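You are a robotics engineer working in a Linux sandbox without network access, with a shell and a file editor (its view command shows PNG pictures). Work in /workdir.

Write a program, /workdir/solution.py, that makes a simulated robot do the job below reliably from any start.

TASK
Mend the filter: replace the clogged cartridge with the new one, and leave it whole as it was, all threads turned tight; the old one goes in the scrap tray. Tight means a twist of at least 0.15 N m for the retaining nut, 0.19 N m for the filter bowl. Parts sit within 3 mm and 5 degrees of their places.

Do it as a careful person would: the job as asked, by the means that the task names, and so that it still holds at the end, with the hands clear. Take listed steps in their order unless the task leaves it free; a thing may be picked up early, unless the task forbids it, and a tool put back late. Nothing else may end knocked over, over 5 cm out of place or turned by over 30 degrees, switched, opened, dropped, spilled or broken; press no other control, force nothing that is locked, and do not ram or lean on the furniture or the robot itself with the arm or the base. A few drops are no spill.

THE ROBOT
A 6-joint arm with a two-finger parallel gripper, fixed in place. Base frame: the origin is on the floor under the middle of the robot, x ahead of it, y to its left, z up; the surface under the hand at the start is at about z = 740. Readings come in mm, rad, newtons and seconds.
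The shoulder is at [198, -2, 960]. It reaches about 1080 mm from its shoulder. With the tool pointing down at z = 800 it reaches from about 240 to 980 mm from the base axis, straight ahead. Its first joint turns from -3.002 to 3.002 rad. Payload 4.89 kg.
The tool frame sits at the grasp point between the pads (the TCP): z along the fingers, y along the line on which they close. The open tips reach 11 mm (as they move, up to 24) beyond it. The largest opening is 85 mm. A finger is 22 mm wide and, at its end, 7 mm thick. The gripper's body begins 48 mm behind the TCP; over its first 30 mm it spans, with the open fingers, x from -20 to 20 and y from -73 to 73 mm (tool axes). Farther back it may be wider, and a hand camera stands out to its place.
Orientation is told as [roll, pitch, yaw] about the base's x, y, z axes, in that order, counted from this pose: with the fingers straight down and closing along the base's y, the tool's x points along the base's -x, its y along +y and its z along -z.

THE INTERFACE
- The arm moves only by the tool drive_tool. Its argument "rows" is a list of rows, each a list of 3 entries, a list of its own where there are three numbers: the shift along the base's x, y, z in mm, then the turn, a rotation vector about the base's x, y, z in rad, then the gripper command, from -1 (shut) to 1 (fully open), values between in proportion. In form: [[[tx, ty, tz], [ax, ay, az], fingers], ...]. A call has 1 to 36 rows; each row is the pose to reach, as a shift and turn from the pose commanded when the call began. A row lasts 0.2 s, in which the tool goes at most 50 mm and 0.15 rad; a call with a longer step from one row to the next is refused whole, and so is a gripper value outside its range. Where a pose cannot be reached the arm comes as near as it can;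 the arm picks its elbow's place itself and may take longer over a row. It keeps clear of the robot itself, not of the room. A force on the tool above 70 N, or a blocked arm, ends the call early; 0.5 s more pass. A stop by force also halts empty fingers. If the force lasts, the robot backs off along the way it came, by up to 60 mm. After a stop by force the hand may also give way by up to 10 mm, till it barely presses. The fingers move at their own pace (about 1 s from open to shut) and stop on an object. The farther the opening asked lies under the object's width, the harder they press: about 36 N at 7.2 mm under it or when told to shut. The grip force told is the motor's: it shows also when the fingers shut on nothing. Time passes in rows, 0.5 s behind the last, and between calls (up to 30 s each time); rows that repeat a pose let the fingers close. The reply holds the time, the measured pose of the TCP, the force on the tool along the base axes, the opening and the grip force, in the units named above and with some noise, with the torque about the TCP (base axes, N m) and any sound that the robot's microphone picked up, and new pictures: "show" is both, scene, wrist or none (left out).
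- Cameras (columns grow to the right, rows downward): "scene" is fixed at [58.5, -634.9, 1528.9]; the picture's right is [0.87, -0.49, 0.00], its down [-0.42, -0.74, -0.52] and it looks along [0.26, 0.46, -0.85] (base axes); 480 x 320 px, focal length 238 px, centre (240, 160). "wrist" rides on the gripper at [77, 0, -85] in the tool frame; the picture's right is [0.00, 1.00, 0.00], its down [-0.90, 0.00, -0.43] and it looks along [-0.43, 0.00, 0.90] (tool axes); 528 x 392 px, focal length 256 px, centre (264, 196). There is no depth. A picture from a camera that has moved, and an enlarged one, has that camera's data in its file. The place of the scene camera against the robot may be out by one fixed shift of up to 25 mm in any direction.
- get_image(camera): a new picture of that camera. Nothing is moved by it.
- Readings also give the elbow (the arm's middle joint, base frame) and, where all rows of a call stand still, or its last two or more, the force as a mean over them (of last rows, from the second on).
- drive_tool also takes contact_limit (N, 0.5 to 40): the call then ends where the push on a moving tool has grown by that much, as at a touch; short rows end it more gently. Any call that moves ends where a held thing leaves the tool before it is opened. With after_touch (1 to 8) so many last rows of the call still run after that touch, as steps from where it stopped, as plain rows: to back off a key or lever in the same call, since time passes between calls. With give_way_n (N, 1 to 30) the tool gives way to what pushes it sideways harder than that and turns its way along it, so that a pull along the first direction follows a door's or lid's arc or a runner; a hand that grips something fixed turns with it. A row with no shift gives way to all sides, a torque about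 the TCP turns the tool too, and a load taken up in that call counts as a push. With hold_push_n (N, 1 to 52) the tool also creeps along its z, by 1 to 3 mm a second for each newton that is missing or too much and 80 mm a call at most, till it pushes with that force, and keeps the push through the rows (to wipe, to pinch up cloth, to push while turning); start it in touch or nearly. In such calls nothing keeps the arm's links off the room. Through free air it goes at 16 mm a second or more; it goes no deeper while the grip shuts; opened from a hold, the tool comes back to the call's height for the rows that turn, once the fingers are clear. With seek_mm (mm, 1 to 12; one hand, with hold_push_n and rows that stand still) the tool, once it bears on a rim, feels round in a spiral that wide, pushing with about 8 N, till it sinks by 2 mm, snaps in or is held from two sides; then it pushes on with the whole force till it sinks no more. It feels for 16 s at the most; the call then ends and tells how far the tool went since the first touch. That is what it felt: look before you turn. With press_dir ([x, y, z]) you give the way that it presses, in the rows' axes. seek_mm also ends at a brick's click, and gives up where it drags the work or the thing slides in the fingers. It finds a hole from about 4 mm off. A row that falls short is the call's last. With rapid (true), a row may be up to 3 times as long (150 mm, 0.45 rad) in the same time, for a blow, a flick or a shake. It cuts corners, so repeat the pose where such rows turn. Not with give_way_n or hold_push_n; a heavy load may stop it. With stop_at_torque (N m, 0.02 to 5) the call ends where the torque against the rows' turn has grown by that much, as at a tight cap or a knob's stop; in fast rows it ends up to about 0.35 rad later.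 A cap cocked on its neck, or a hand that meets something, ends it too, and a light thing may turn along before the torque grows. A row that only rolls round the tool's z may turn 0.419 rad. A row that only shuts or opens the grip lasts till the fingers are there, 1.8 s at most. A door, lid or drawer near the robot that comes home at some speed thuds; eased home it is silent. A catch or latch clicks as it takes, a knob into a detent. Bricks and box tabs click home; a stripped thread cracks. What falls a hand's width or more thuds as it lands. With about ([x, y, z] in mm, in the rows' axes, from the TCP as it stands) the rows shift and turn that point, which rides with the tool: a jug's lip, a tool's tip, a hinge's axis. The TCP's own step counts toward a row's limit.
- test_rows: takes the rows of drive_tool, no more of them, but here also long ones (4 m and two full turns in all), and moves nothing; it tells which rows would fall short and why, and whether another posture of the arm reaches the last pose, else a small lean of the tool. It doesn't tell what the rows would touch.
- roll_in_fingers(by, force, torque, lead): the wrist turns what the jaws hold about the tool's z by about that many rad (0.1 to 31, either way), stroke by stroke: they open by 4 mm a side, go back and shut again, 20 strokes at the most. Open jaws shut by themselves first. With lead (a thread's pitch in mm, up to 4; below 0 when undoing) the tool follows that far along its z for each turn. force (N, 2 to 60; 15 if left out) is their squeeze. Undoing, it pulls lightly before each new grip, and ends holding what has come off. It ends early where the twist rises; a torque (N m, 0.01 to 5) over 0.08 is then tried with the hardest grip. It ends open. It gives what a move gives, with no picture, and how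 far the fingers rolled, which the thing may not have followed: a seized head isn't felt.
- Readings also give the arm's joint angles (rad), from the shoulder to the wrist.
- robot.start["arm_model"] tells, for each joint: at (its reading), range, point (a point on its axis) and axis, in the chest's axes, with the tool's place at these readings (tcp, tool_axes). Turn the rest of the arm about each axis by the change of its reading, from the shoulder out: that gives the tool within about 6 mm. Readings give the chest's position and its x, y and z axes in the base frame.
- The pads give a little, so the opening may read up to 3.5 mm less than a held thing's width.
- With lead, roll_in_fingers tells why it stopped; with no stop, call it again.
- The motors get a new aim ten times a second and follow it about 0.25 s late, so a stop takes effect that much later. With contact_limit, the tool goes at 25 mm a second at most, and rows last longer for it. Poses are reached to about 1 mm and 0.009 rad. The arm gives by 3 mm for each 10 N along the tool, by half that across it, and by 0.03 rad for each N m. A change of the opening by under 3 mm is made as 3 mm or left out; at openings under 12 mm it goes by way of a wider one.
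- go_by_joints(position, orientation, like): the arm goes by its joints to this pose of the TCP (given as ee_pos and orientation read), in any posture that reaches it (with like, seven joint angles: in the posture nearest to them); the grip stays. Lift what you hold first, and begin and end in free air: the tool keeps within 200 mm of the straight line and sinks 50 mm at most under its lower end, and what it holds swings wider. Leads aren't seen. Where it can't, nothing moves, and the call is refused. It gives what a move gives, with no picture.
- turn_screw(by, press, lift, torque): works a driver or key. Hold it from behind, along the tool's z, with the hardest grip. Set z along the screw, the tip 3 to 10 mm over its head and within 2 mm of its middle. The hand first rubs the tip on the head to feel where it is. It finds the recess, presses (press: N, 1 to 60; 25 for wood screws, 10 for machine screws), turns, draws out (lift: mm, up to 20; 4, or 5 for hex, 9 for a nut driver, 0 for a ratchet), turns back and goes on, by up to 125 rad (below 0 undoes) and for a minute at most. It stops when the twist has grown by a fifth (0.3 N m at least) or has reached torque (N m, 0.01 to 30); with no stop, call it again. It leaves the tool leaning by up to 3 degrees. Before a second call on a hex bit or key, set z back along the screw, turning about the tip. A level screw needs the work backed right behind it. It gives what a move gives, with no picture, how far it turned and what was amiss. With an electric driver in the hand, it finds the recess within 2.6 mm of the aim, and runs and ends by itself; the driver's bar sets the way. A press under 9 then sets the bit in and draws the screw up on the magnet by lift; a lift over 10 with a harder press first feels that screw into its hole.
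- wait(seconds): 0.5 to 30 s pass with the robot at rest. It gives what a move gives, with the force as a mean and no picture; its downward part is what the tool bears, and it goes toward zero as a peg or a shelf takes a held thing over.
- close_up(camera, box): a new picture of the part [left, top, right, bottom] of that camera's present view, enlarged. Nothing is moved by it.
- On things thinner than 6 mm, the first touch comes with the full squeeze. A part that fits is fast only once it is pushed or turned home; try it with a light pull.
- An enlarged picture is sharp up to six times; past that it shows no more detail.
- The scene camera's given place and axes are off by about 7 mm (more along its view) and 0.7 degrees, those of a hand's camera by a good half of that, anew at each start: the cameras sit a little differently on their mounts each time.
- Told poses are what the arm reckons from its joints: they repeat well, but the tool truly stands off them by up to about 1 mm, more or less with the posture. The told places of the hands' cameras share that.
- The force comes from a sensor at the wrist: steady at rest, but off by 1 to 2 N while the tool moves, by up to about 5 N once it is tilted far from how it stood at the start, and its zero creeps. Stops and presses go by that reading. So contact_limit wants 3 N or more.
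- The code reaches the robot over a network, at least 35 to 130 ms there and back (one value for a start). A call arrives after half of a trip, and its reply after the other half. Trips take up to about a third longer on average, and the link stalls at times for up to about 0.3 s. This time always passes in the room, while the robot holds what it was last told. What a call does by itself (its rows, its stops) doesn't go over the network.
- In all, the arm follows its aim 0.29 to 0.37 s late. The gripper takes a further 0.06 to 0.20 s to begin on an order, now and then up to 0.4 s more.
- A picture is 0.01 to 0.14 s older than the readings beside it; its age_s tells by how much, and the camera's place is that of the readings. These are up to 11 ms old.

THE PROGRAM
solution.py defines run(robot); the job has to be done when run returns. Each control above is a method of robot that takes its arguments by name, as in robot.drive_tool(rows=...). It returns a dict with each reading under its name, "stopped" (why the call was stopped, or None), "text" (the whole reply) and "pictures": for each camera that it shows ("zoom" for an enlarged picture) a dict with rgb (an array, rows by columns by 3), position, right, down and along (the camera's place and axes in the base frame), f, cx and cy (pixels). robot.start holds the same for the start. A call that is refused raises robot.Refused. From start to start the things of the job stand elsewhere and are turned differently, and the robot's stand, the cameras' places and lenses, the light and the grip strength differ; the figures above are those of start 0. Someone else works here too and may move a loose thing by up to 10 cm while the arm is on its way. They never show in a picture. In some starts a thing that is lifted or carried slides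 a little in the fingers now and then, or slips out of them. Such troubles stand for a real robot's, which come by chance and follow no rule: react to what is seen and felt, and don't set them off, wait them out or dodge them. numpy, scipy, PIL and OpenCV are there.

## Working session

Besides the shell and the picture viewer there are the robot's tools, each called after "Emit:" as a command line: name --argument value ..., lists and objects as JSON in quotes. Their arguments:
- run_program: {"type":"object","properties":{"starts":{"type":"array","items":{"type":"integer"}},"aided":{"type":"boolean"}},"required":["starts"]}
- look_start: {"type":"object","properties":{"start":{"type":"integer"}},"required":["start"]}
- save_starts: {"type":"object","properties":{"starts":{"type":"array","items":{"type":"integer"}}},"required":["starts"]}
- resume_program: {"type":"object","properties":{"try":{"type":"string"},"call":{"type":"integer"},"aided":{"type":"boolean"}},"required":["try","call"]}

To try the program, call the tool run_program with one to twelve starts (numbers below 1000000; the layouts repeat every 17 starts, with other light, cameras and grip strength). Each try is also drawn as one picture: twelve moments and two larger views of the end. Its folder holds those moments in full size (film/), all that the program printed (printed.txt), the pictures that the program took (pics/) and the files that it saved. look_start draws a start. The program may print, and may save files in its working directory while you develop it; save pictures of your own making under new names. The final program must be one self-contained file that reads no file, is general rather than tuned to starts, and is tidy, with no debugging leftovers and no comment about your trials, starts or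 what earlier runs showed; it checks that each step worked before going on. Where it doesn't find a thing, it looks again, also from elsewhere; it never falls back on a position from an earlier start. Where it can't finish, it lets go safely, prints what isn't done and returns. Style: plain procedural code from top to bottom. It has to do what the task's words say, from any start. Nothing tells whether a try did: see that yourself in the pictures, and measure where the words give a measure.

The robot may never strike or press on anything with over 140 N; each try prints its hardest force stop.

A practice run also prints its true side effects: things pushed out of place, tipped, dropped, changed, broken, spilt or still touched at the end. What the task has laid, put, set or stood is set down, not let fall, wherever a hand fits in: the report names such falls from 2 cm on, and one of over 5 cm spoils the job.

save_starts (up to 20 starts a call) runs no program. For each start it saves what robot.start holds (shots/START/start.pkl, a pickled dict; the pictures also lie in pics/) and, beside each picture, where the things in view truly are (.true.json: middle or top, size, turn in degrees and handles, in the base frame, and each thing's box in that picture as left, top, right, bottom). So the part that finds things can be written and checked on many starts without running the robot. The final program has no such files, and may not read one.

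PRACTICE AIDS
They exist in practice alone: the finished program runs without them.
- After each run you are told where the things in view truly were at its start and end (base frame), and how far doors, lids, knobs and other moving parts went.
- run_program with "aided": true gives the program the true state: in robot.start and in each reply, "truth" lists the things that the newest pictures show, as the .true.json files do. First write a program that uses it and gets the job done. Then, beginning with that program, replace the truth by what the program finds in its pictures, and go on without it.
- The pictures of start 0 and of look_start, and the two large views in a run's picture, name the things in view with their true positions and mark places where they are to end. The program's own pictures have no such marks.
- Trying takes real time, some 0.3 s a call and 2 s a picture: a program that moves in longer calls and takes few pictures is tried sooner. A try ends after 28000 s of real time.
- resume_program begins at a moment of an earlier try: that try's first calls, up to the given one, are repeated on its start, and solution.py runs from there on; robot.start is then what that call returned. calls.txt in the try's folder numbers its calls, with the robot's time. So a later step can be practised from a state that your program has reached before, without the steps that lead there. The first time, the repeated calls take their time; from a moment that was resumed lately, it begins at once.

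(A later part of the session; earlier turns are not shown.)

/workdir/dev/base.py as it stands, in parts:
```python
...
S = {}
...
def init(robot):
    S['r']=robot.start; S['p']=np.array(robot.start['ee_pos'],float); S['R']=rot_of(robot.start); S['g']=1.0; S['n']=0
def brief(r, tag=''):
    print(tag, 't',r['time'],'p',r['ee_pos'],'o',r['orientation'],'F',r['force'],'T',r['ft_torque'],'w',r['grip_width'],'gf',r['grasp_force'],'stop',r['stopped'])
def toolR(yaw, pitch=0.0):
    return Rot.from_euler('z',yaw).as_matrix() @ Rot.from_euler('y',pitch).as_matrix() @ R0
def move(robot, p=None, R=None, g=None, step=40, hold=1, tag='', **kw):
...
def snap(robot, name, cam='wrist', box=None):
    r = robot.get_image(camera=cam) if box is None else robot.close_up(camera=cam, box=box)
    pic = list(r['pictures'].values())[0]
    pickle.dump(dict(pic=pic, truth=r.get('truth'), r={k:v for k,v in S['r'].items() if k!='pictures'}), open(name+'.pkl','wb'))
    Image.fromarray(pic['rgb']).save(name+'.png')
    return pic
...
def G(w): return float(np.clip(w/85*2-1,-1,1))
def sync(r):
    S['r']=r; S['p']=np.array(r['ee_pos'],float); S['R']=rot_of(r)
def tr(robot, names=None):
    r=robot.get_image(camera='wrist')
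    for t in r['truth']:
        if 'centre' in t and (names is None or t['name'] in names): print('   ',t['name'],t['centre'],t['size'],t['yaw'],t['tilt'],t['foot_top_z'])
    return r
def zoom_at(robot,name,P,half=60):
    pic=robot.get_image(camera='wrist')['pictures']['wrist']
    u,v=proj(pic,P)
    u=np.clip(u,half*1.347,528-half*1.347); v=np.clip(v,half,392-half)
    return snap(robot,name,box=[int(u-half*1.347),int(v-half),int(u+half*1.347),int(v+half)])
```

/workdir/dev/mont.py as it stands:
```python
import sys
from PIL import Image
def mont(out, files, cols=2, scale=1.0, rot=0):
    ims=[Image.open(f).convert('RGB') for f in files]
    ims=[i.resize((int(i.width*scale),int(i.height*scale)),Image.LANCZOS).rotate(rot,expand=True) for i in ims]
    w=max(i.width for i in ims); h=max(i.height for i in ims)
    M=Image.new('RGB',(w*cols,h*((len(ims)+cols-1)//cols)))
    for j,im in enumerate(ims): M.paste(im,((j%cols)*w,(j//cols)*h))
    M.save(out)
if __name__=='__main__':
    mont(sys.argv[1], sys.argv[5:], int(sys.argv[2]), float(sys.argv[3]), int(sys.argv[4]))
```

Emit:
resume_program --try "007_start10" --call 63 --aided true

```text
start 10: the program ran to its end; ended at 447 s after 60 calls; force stops 0; side effects: none; picture: runs/008_start10/film.png
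truly, at the start (base frame, mm): cartridge middle [569.0, 335.0, 757.0], turned 138.0 degrees; filter bowl middle [600.0, 470.0, 840.0], turned -90.0 degrees; bowl guard middle [600.0, 470.0, 836.0], turned -90.0 degrees; scrap tray top [722.0, 150.0, 744.0], turned -99.0 degrees
truly, at the end (base frame, mm): cartridge middle [569.0, 335.0, 757.0], turned 138.0 degrees; baffle middle [470.0, 340.0, 745.0], turned -90.0 degrees; retaining nut middle [470.0, 420.0, 748.0], turned -92.0 degrees; filter bowl middle [470.0, 519.0, 790.0], turned 82.0 degrees; bowl guard middle [470.0, 620.0, 786.0], turned -90.0 degrees; clogged cartridge middle [722.0, 150.0, 761.0], turned -90.0 degrees; scrap tray top [722.0, 150.0, 744.0], turned -99.0 degrees; leaflet middle [787.0, 580.0, 873.0], turned -100.0 degrees; scrap tray middle [722.0, 150.0, 752.0], turned -99.0 degrees
ol got
 t 412.1 p [470.0, 340.0, 768.6] o [-0.003, -0.002, -0.002] F [-0.1, -0.6, 0.7] T [0.09, -0.02, 0.04] w 44.6 gf 0.1 stop None
 t 413.4 p [469.9, 340.0, 839.6] o [-0.003, -0.002, -0.002] F [0.4, -0.9, 0.6] T [0.14, 0.08, 0.01] w 44.6 gf 0.0 stop None
    baffle [470.0, 340.0, 745.0] [33.0, 33.0, 11.0] -90.0 0 [740.0, 751.0]
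 t 415.1 p [469.6, 340.0, 920.1] o [-0.003, -0.002, -0.002] F [0.0, -0.9, -0.4] T [0.13, 0.0, 0.01] w 44.6 gf 0.1 stop None
 t 417.3 p [600.0, 470.3, 919.3] o [-0.003, -0.002, -0.002] F [0.5, -0.6, 0.0] T [0.09, 0.07, 0.01] w 44.6 gf 0.1 stop None
 t 418.6 p [599.8, 470.0, 889.6] o [-0.003, -0.002, -0.002] F [0.3, -0.6, 0.4] T [0.1, 0.03, 0.01] w 49.7 gf 0.1 stop None
 t 420.5 p [599.8, 470.3, 844.9] o [-0.003, -0.002, -0.002] F [0.5, -0.8, 0.6] T [0.11, 0.06, 0.0] w 44.6 gf 0.0 stop None
grip t 422.3 p [599.8, 470.3, 845.1] o [-0.003, -0.002, -0.002] F [0.4, -1.0, 0.6] T [0.14, 0.05, 0.0] w 26.6 gf 44.0 stop None
pull t 426.6 p [599.8, 470.2, 919.7] o [-0.003, -0.002, -0.002] F [0.3, -0.8, 0.1] T [0.13, 0.05, 0.01] w 26.6 gf 44.3 stop None
    clogged cartridge [600.0, 470.0, 899.0] [27.0, 27.0, 34.0] -90.0 0 [882.0, 916.0]
 t 429.5 p [722.4, 149.5, 920.1] o [0.0, 0.0, -0.002] F [-0.2, -0.6, 0.4] T [0.09, -0.04, 0.01] w 26.6 gf 44.1 stop None
 t 431.2 p [721.6, 150.0, 794.7] o [0.0, -0.002, -0.002] F [0.5, -1.0, 0.6] T [0.14, 0.07, 0.02] w 26.6 gf 43.9 stop None
down t 433.6 p [722.1, 150.0, 782.0] o [0.0, -0.002, -0.002] F [0.0, -0.8, 1.1] T [0.1, -0.02, 0.02] w 26.6 gf 44.1 stop stopped in row 9: the force on the tool changed by as much as was asked; the commanded pose now lies on the row's line, as far along as the tool got
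 t 435.1 p [722.0, 150.1, 782.0] o [0.0, -0.002, -0.002] F [-0.3, -0.9, 0.8] T [0.13, -0.04, 0.02] w 44.6 gf 0.0 stop None
 t 436.9 p [721.7, 150.2, 920.1] o [0.0, -0.002, -0.002] F [0.9, -0.8, 0.0] T [0.12, 0.13, -0.01] w 44.6 gf 0.0 stop None
    clogged cartridge [722.0, 150.0, 761.0] [27.0, 27.0, 34.0] -90.0 0 [744.0, 778.0]
 t 440.2 p [599.9, 469.6, 919.5] o [0.0, -0.002, -0.002] F [0.2, -1.6, 0.1] T [0.22, 0.01, 0.01] w 85.0 gf 0.1 stop None
 t 441.6 p [599.7, 469.7, 880.0] o [0.0, 0.0, -0.002] F [0.4, -0.5, 1.1] T [0.07, 0.05, 0.02] w 85.0 gf 0.0 stop None
 t 444.1 p [559.7, 469.8, 869.6] o [-0.004, -0.602, 0.004] F [0.8, 0.5, -0.9] T [-0.03, -0.01, -0.03] w 85.0 gf 0.2 stop None
 t 446.8 p [599.7, 469.8, 920.0] o [-0.002, 0.0, 0.005] F [-0.3, -1.0, 0.3] T [0.15, -0.04, 0.01] w 85.0 gf 0.0 stop None
```

```bash
cd /workdir/runs/008_start10; grep -E "^(down|grip)" printed.txt | cut -c1-150; tail -2 calls.txt; python3 ../../dev/mont.py ../../pics/m.png 4 0.8 180 n5.png n5z.png n6.png f0z.png f1z.png f2z.png f3.png c0z.png c1z.png c2.png s0z.png s1z.png
```

```text
down t 389.1 p [470.0, 420.1, 769.0] o [-0.003, -0.002, 0.007] F [-0.1, -0.5, 0.7] T [0.09, -0.03, 0.02] w 22.7 gf 43.9 stop stopped in row 8: the for
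grip t 400.6 p [599.7, 470.3, 869.5] o [-0.003, -0.002, -0.002] F [-0.4, -0.1, 1.4] T [0.01, -0.06, 0.0] w 24.8 gf 44.4 stop None
down t 410.5 p [470.0, 340.0, 768.6] o [-0.003, -0.002, -0.002] F [0.0, -0.4, 0.9] T [0.07, -0.02, 0.04] w 24.8 gf 43.5 stop stopped in row 8: the for
grip t 422.3 p [599.8, 470.3, 845.1] o [-0.003, -0.002, -0.002] F [0.4, -1.0, 0.6] T [0.14, 0.05, 0.0] w 26.6 gf 44.0 stop None
down t 433.6 p [722.1, 150.0, 782.0] o [0.0, -0.002, -0.002] F [0.0, -0.8, 1.1] T [0.1, -0.02, 0.02] w 26.6 gf 44.1 stop stopped in row 9: the force o
122 444.5 s close_up
123 446.8 s drive_tool
```

View /workdir/pics/m.png

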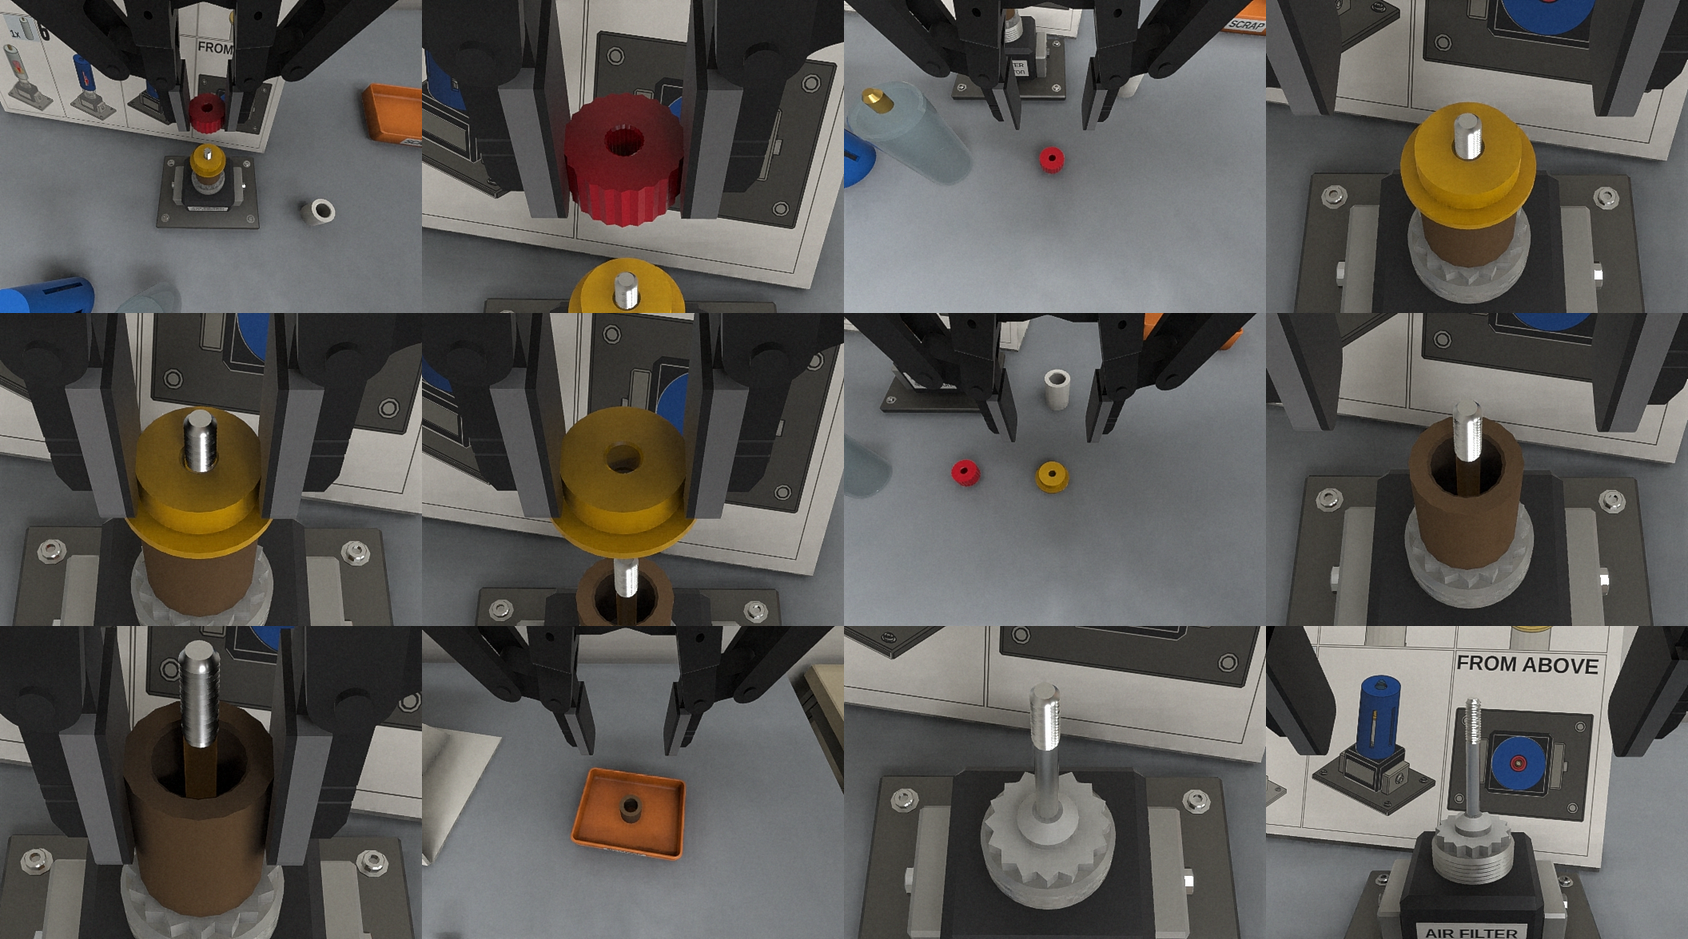

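```bash
cd /workdir; cat dev/base.py > solution.py; cat >> solution.py <<'E'
def pick(robot,x,y,z,w):
    move(robot,[x,y,930],g=G(w+22))
    move(robot,[x,y,z],hold=2)
    move(robot,g=-1,tag='grip')
    move(robot,[x,y,930])
def run(robot):
    init(robot)
    X,Y=600,470
    move(robot,[X,Y,930],toolR(0))
    pick(robot,569,335,778,27)
    move(robot,[X,Y,930],hold=2)
    move(robot,[X,Y,860],step=10,contact_limit=4,tag='down')
    move(robot,[X,Y,838],step=2,contact_limit=5,tag='down')
    move(robot,g=G(45)); tr(robot,['cartridge'])
    move(robot,[X,Y,930])
    pick(robot,470,340,768.5,25)
    move(robot,[X,Y,930],hold=2)
    move(robot,[X,Y,895],hold=2)
    move(robot,[X,Y,862],step=2,contact_limit=4,tag='down')
    move(robot,g=G(45)); tr(robot,['cartridge','baffle'])
    move(robot,[X,Y,930])
    pick(robot,470,420,766.5,23)
    move(robot,[X,Y,930],hold=2)
    move(robot,[X,Y,895],hold=2)
    move(robot,[X,Y,875],step=1,contact_limit=4,tag='down')
    tr(robot,['retaining nut'])
    for i in range(10):
        r=robot.roll_in_fingers(by=6.283,force=30,torque=0.3,lead=1); brief(r); print(r['text'].split('chest axes')[1][50:]); sync(r)
        tr(robot,['retaining nut'])
        if r['stopped']: break
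E
```

```text
(no output)
```

Emit:
resume_program --try "008_start10" --call 123 --aided true

```text
start 10: the program ran to its end; ended at 693 s after 41 calls; force stops 0; side effects: none; picture: runs/009_start10/film.png
truly, at the start (base frame, mm): cartridge middle [569.0, 335.0, 757.0], turned 138.0 degrees; filter bowl middle [600.0, 470.0, 840.0], turned -90.0 degrees; bowl guard middle [600.0, 470.0, 836.0], turned -90.0 degrees; scrap tray top [722.0, 150.0, 744.0], turned -99.0 degrees
truly, at the end (base frame, mm): cartridge middle [600.0, 470.0, 824.0], turned 138.0 degrees; baffle middle [532.0, 374.0, 745.0], turned -91.0 degrees; retaining nut middle [600.0, 470.0, 860.0], turned -89.0 degrees; filter bowl middle [470.0, 519.0, 790.0], turned 82.0 degrees; bowl guard middle [470.0, 620.0, 786.0], turned -90.0 degrees; clogged cartridge middle [722.0, 150.0, 761.0], turned -90.0 degrees; scrap tray top [722.0, 150.0, 744.0], turned -99.0 degrees; leaflet middle [787.0, 580.0, 873.0], turned -100.0 degrees; scrap tray middle [722.0, 150.0, 752.0], turned -99.0 degrees
9.6, 766.7] o [0.002, 0.003, -0.002] F [0.5, -0.8, 0.3] T [0.13, 0.07, 0.02] w 45.4 gf 0.1 stop None
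grip t 489.0 p [469.5, 419.6, 766.9] o [0.002, 0.003, -0.002] F [0.3, -0.8, 0.6] T [0.13, 0.04, 0.02] w 22.7 gf 44.0 stop None
 t 490.9 p [469.9, 419.9, 929.7] o [0.002, 0.003, -0.002] F [-0.1, -1.2, 0.2] T [0.16, -0.01, 0.0] w 22.7 gf 43.4 stop None
 t 492.9 p [600.3, 469.7, 929.5] o [0.002, 0.003, -0.002] F [-0.2, -0.9, 0.5] T [0.13, -0.03, 0.0] w 22.7 gf 43.9 stop None
 t 494.2 p [600.1, 469.7, 895.2] o [0.002, 0.003, -0.002] F [0.2, -1.0, 0.7] T [0.15, 0.05, 0.01] w 22.7 gf 43.6 stop None
down t 497.2 p [599.9, 470.0, 884.6] o [0.002, 0.003, -0.002] F [-0.4, -1.2, 0.4] T [0.2, -0.02, 0.03] w 22.7 gf 44.3 stop stopped in row 12: the force on the tool changed by as much as was asked; the commanded pose now lies on the row's line, as far along as the tool got
    retaining nut [600.0, 470.0, 866.0] [23.0, 23.0, 17.0] -92.0 0 [858.0, 875.0]
 t 527.7 p [600.6, 469.8, 884.3] o [0.005, -0.002, 0.002] F [0.2, -1.4, -0.1] T [0.21, 0.03, 0.01] w 34.9 gf 0.2 stop None
0]]
fingers rolled: 6.283
strokes: 4
    retaining nut [600.0, 470.0, 865.0] [23.0, 23.0, 17.0] -91.0 0 [857.0, 874.0]
 t 558.5 p [600.3, 469.6, 884.4] o [0.016, 0.007, 0.0] F [0.3, -1.1, 0.2] T [0.16, 0.03, 0.0] w 34.9 gf 0.2 stop None
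0]]
fingers rolled: 6.283
strokes: 4
    retaining nut [600.0, 470.0, 864.0] [23.0, 23.0, 17.0] -92.0 0 [856.0, 873.0]
 t 589.0 p [600.5, 469.4, 884.0] o [0.026, 0.012, 0.007] F [0.1, -0.5, 0.7] T [0.09, 0.01, 0.02] w 34.9 gf 0.0 stop None
0]]
fingers rolled: 6.283
strokes: 4
    retaining nut [600.0, 470.0, 863.0] [23.0, 23.0, 17.0] -92.0 0 [855.0, 872.0]
 t 620.5 p [600.4, 468.9, 883.1] o [0.038, 0.014, 0.007] F [0.1, -1.2, 0.8] T [0.16, 0.0, 0.01] w 34.9 gf 0.1 stop None
0]]
fingers rolled: 6.283
strokes: 4
    retaining nut [600.0, 470.0, 862.0] [23.0, 23.0, 17.0] -95.0 0 [854.0, 871.0]
 t 652.9 p [600.6, 469.0, 882.0] o [0.045, 0.019, 0.009] F [0.2, -1.5, 0.0] T [0.22, 0.04, 0.0] w 34.6 gf 0.1 stop None
0]]
fingers rolled: 6.283
strokes: 4
    retaining nut [600.0, 470.0, 861.0] [23.0, 23.0, 17.0] -102.0 0 [853.0, 870.0]
 t 692.6 p [599.6, 469.3, 881.3] o [0.03, 0.009, 0.017] F [0.7, -1.0, -0.2] T [0.15, 0.11, 0.03] w 33.5 gf 0.1 stop the twist at the wrist rose to the torque asked for
0]]
fingers rolled: 5.585
strokes: 5
stopped: the twist at the wrist rose to the torque asked for
    retaining nut [600.0, 470.0, 860.0] [23.0, 23.0, 17.0] -89.0 0 [852.0, 869.0]
```

```bash
cd /workdir/runs/009_start10; head -32 printed.txt | cut -c1-170; sed -n 124,150p calls.txt | tr '\n' ';'
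```

```text
 t 448.0 p [600.4, 470.5, 929.6] o [0.002, 0.003, -0.002] F [0.4, -1.1, 0.0] T [0.18, 0.06, 0.0] w 85.0 gf 0.2 stop None
 t 449.8 p [569.7, 335.5, 929.6] o [0.004, 0.003, -0.002] F [-0.1, -1.3, 0.5] T [0.19, 0.0, -0.01] w 49.0 gf 0.1 stop None
 t 451.7 p [569.8, 335.3, 778.1] o [0.002, 0.003, -0.002] F [0.3, -0.6, 1.0] T [0.08, 0.04, 0.01] w 49.0 gf 0.0 stop None
grip t 453.4 p [569.8, 335.3, 778.2] o [0.002, 0.003, -0.002] F [0.1, -0.5, 0.9] T [0.08, 0.02, 0.01] w 26.3 gf 43.6 stop None
 t 455.2 p [569.6, 335.2, 930.0] o [0.002, 0.003, -0.002] F [0.8, -0.7, 0.3] T [0.11, 0.13, 0.0] w 26.3 gf 43.4 stop None
 t 457.2 p [600.2, 470.5, 929.9] o [0.002, 0.003, -0.002] F [0.4, -1.6, 0.6] T [0.23, 0.04, 0.0] w 26.3 gf 43.7 stop None
down t 460.9 p [600.3, 470.7, 860.1] o [0.002, 0.003, -0.002] F [0.8, -1.0, 0.5] T [0.16, 0.1, 0.02] w 26.3 gf 43.4 stop None
down t 463.6 p [600.3, 470.3, 845.3] o [0.002, 0.003, -0.002] F [1.0, -0.3, 1.0] T [0.05, 0.07, 0.03] w 26.3 gf 43.6 stop stopped in row 11: the force on the tool changed
 t 465.2 p [600.3, 470.3, 845.3] o [0.002, 0.003, -0.002] F [0.4, -0.6, 0.7] T [0.08, 0.06, 0.02] w 45.4 gf 0.1 stop None
    cartridge [600.0, 470.0, 824.0] [27.0, 27.0, 34.0] 138.0 0 [807.0, 841.0]
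 t 466.8 p [599.9, 470.0, 929.5] o [0.002, 0.003, -0.002] F [0.4, -0.7, 0.1] T [0.11, 0.06, 0.01] w 45.4 gf 0.0 stop None
 t 468.8 p [470.0, 340.2, 929.7] o [0.004, 0.002, -0.002] F [0.4, -1.0, 0.3] T [0.17, 0.06, 0.01] w 47.9 gf 0.0 stop None
 t 470.9 p [469.9, 339.6, 768.0] o [0.002, 0.003, -0.002] F [0.7, -1.2, 0.6] T [0.18, 0.09, 0.01] w 47.9 gf 0.1 stop None
grip t 472.7 p [469.9, 339.7, 768.0] o [0.002, 0.003, -0.002] F [0.9, -1.2, 1.0] T [0.17, 0.13, 0.01] w 0.0 gf 35.0 stop None
 t 474.6 p [470.3, 340.3, 930.0] o [0.002, 0.002, -0.002] F [0.4, -1.1, 0.0] T [0.16, 0.05, -0.01] w 0.0 gf 35.3 stop None
 t 476.8 p [600.0, 470.0, 929.5] o [0.002, 0.003, -0.002] F [0.4, -0.9, 0.4] T [0.13, 0.06, 0.02] w 0.0 gf 35.7 stop None
 t 478.1 p [600.0, 469.9, 894.9] o [0.002, 0.003, -0.002] F [0.2, -0.7, 0.7] T [0.1, 0.03, 0.01] w 0.0 gf 35.3 stop None
down t 480.1 p [600.1, 470.1, 887.0] o [0.002, 0.003, -0.002] F [0.6, -0.5, 1.6] T [0.1, 0.07, 0.02] w 0.0 gf 35.5 stop stopped in row 7: the force on the tool changed by
 t 481.9 p [600.0, 470.1, 887.0] o [0.002, 0.003, -0.002] F [0.3, -0.7, 0.7] T [0.11, 0.04, 0.03] w 45.4 gf 0.1 stop None
    cartridge [600.0, 470.0, 824.0] [27.0, 27.0, 34.0] 138.0 0 [807.0, 841.0]
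    baffle [532.0, 374.0, 745.0] [33.0, 33.0, 11.0] -91.0 0 [740.0, 751.0]
 t 483.3 p [599.8, 470.0, 929.8] o [0.002, 0.003, -0.002] F [0.2, -0.7, -0.3] T [0.11, 0.02, -0.01] w 45.4 gf 0.0 stop None
 t 485.1 p [469.6, 419.8, 929.8] o [0.002, 0.002, -0.002] F [0.2, -1.6, 0.4] T [0.22, 0.05, 0.01] w 45.4 gf 0.0 stop None
 t 487.2 p [469.5, 419.6, 766.7] o [0.002, 0.003, -0.002] F [0.5, -0.8, 0.3] T [0.13, 0.07, 0.02] w 45.4 gf 0.1 stop None
grip t 489.0 p [469.5, 419.6, 766.9] o [0.002, 0.003, -0.002] F [0.3, -0.8, 0.6] T [0.13, 0.04, 0.02] w 22.7 gf 44.0 stop None
 t 490.9 p [469.9, 419.9, 929.7] o [0.002, 0.003, -0.002] F [-0.1, -1.2, 0.2] T [0.16, -0.01, 0.0] w 22.7 gf 43.4 stop None
 t 492.9 p [600.3, 469.7, 929.5] o [0.002, 0.003, -0.002] F [-0.2, -0.9, 0.5] T [0.13, -0.03, 0.0] w 22.7 gf 43.9 stop None
 t 494.2 p [600.1, 469.7, 895.2] o [0.002, 0.003, -0.002] F [0.2, -1.0, 0.7] T [0.15, 0.05, 0.01] w 22.7 gf 43.6 stop None
down t 497.2 p [599.9, 470.0, 884.6] o [0.002, 0.003, -0.002] F [-0.4, -1.2, 0.4] T [0.2, -0.02, 0.03] w 22.7 gf 44.3 stop stopped in row 12: the force on the tool change
    retaining nut [600.0, 470.0, 866.0] [23.0, 23.0, 17.0] -92.0 0 [858.0, 875.0]
 t 527.7 p [600.6, 469.8, 884.3] o [0.005, -0.002, 0.002] F [0.2, -1.4, -0.1] T [0.21, 0.03, 0.01] w 34.9 gf 0.2 stop None
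0]]
124 448.0 s drive_tool;125 449.8 s drive_tool;126 451.7 s drive_tool;127 453.4 s drive_tool;128 455.2 s drive_tool;129 457.2 s drive_tool;130 460.9 s drive_tool;131 463.6 s drive_tool;132 465.2 s drive_tool;133 465.2 s get_image;134 466.8 s drive_tool;135 468.8 s drive_tool;136 470.9 s drive_tool;137 472.7 s drive_tool;138 474.6 s drive_tool;139 476.8 s drive_tool;140 478.1 s drive_tool;141 480.1 s drive_tool;142 481.9 s drive_tool;143 481.9 s get_image;144 483.3 s drive_tool;145 485.1 s drive_tool;146 487.2 s drive_tool;147 489.0 s drive_tool;148 490.9 s drive_tool;149 492.9 s drive_tool;150 494.2 s drive_tool;
```

```bash
cd /workdir; cat dev/base.py > solution.py; cat >> solution.py <<'E'
K={}
def truth(robot,name=None,save=None):
    r=robot.get_image(camera='wrist')
    if save:
        pickle.dump(dict(pic=r['pictures']['wrist'], truth=r['truth'], r={k:v for k,v in S['r'].items() if k!='pictures'}), open(save+'.pkl','wb'))
    for t in r['truth']:
        if 'centre' in t: K[t['name']]=t
    if name:
        t=[t for t in r['truth'] if t['name']==name and 'centre' in t]
        if t:
            t=t[0]; print('   TRUTH',save,name,t['centre'],'rel',np.round(np.array(t['centre'])-S['r']['ee_pos'],1),'yaw',t['yaw'],'tilt',t['tilt']); return t
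        print('   TRUTH',name,'not seen')
def hand(robot,name,tag):
    t=truth(robot,name,tag)
    snap(robot,tag+'_z',box=[150,190,378,360])
    return t
class Lost(Exception): pass
def chk(robot,r,name):
    if r['grip_width']<15 or r['stopped']:
        print('LOST',name,r['text']); robot.wait(seconds=2); truth(robot,name,'lost'); move(robot,S['p']*[1,1,0]+[0,0,1000],g=1); truth(robot,name,'lost2'); raise Lost()
GR={'bowl guard':(75,51),'filter bowl':(73,44),'retaining nut':(26.5,23),'baffle':(28.5,25),'clogged cartridge':(38,27),'cartridge':(38,27)}
SEAT={'bowl guard':790,'filter bowl':790,'retaining nut':852,'baffle':841,'clogged cartridge':807,'cartridge':807}
def run(robot):
    try: job(robot)
    except Lost: pass
def job(robot):
    init(robot)
    for t in robot.start['truth']:
        if 'centre' in t: K[t['name']]=t
    X,Y=K['bowl guard']['centre'][:2]; F=np.array([X,Y])
    yaw=0 if Y>0 else -np.pi/2
    fw=np.array([np.cos(yaw),np.sin(yaw)]); lf=np.array([-fw[1],fw[0]])
    move(robot,S['p']*[1,1,0]+[0,0,1100])
    move(robot,[*(F-fw*100-lf*120),1100],toolR(yaw)); truth(robot,None,'survey0')
    move(robot,[*(F-fw*100+lf*50),1100],toolR(yaw)); truth(robot,None,'survey1')
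    print('LAYOUT',{k:(v['centre'],v['yaw']) for k,v in K.items()})
    for i,(dy,z,a,b) in enumerate([(0,980,0,0),(0,920,0,0),(1.4,920,0,0),(0,930,-40,50),(-1.4,920,0,0),(0,930,-40,-50)]):
        move(robot,[*(F+fw*a+lf*b),z],toolR(yaw+dy),hold=2)
        truth(robot,None,f'cal{i}'); zoom_at(robot,f'cal{i}_z',[X,Y,870],70)
    move(robot,[X,Y,930],toolR(yaw),g=G(30),hold=2)
    move(robot,[X,Y,895],step=2,contact_limit=4,tag='touch')
    move(robot,[X,Y,930],g=1)
    spots=[]
    obst=[(np.array(K[n]['centre'][:2]),r) for n,r in (('cartridge',90),('scrap tray',150)) if n in K]
    c=[F-fw*a+lf*b for a in range(130,260,10) for b in range(-200,201,10)]
    c.sort(key=lambda p:np.linalg.norm(p-F))
    for p in c:
        if np.linalg.norm(p)>480 and all(np.linalg.norm(p-o)>r for o,r in obst) and len(spots)<4:
            spots.append(p); obst.append((p,100))
    park=dict(zip(['baffle','retaining nut','filter bowl','bowl guard'],spots))
    park['clogged cartridge']=None
    print('PARK',park)
    for name in ['bowl guard','filter bowl','retaining nut','baffle','clogged cartridge']:
        h,w=GR[name]; z=SEAT[name]+h; tag=name.replace(' ','_')
        move(robot,[X,Y,930],toolR(yaw),g=G(w+25),hold=2); truth(robot,name,tag+'_on'); zoom_at(robot,tag+'_on_z',[X,Y,850],60)
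        move(robot,[X,Y,z],hold=2)
        if name in('filter bowl','retaining nut'):
            move(robot,R=toolR(yaw-np.pi/2))
            for i in range(3):
                r=robot.roll_in_fingers(by=-31,force=30,torque=1.0,lead=-3 if w>30 else -1); brief(r,'roll'); print(r['fingers rolled'],r['strokes']); sync(r)
                if r['stopped']: break
            S['g']=-1
        else: move(robot,g=-1,tag='grip')
        hand(robot,name,tag+'_h0')
        chk(robot,move(robot,S['p']*[1,1,0]+[0,0,900+h],step=10,tag='lift'),name)
        chk(robot,move(robot,R=toolR(yaw)),name)
        hand(robot,name,tag+'_h1')
        p=park[name]; z0=740
        if p is None: p=K['scrap tray']['centre'][:2]; z0=744
        chk(robot,move(robot,[*p,900+h],tag='carry'),name)
        chk(robot,move(robot,[*p,z0+h+15],tag='lower'),name)
        hand(robot,name,tag+'_h2')
        move(robot,[*p,z0+h-10],step=2,contact_limit=4,tag='down')
        move(robot,g=G(w+22))
        move(robot,[*p,930]); truth(robot,name,tag+'_parked')
    park['cartridge']=K['cartridge']['centre'][:2]
    for name in ['cartridge','baffle','retaining nut','filter bowl','bowl guard']:
        h,w=GR[name]; z=SEAT[name]+h; tag='r_'+name.replace(' ','_')
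        move(robot,[*park[name],940],toolR(yaw),g=1); truth(robot,name,tag+'_far')
        p=K[name]['centre'][:2]
        move(robot,[*p,740+h+70],hold=2); truth(robot,name,tag+'_near'); zoom_at(robot,tag+'_near_z',K[name]['centre'],60)
        p=K[name]['centre'][:2]
        move(robot,[*p,740+h+70],g=G(w+25))
        move(robot,[*p,740+h],hold=2)
        chk(robot,move(robot,g=-1,tag='grip'),name)
        hand(robot,name,tag+'_h0')
        chk(robot,move(robot,[*p,900+h],tag='lift'),name)
        chk(robot,move(robot,[X,Y,900+h],hold=2,tag='carry'),name)
        hand(robot,name,tag+'_h1')
        move(robot,[X,Y,z+25],step=5,contact_limit=4,tag='down')
        move(robot,[X,Y,z-4],step=2,contact_limit=5,tag='down')
        hand(robot,name,tag+'_h2')
        if name in('filter bowl','retaining nut'):
            move(robot,g=G(w+12)); move(robot,R=toolR(yaw+np.pi/2))
            for i in range(3):
                r=robot.roll_in_fingers(by=31,force=20,torque=0.3,lead=3 if w>30 else 1); brief(r,'roll'); print(r['fingers rolled'],r['strokes']); sync(r)
                if r['stopped']: break
        move(robot,g=G(w+22))
        move(robot,[X,Y,930]); move(robot,R=toolR(yaw)); truth(robot,name,tag+'_done')
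    move(robot,[X,Y,1000])
E
```

```text
(no output)
```

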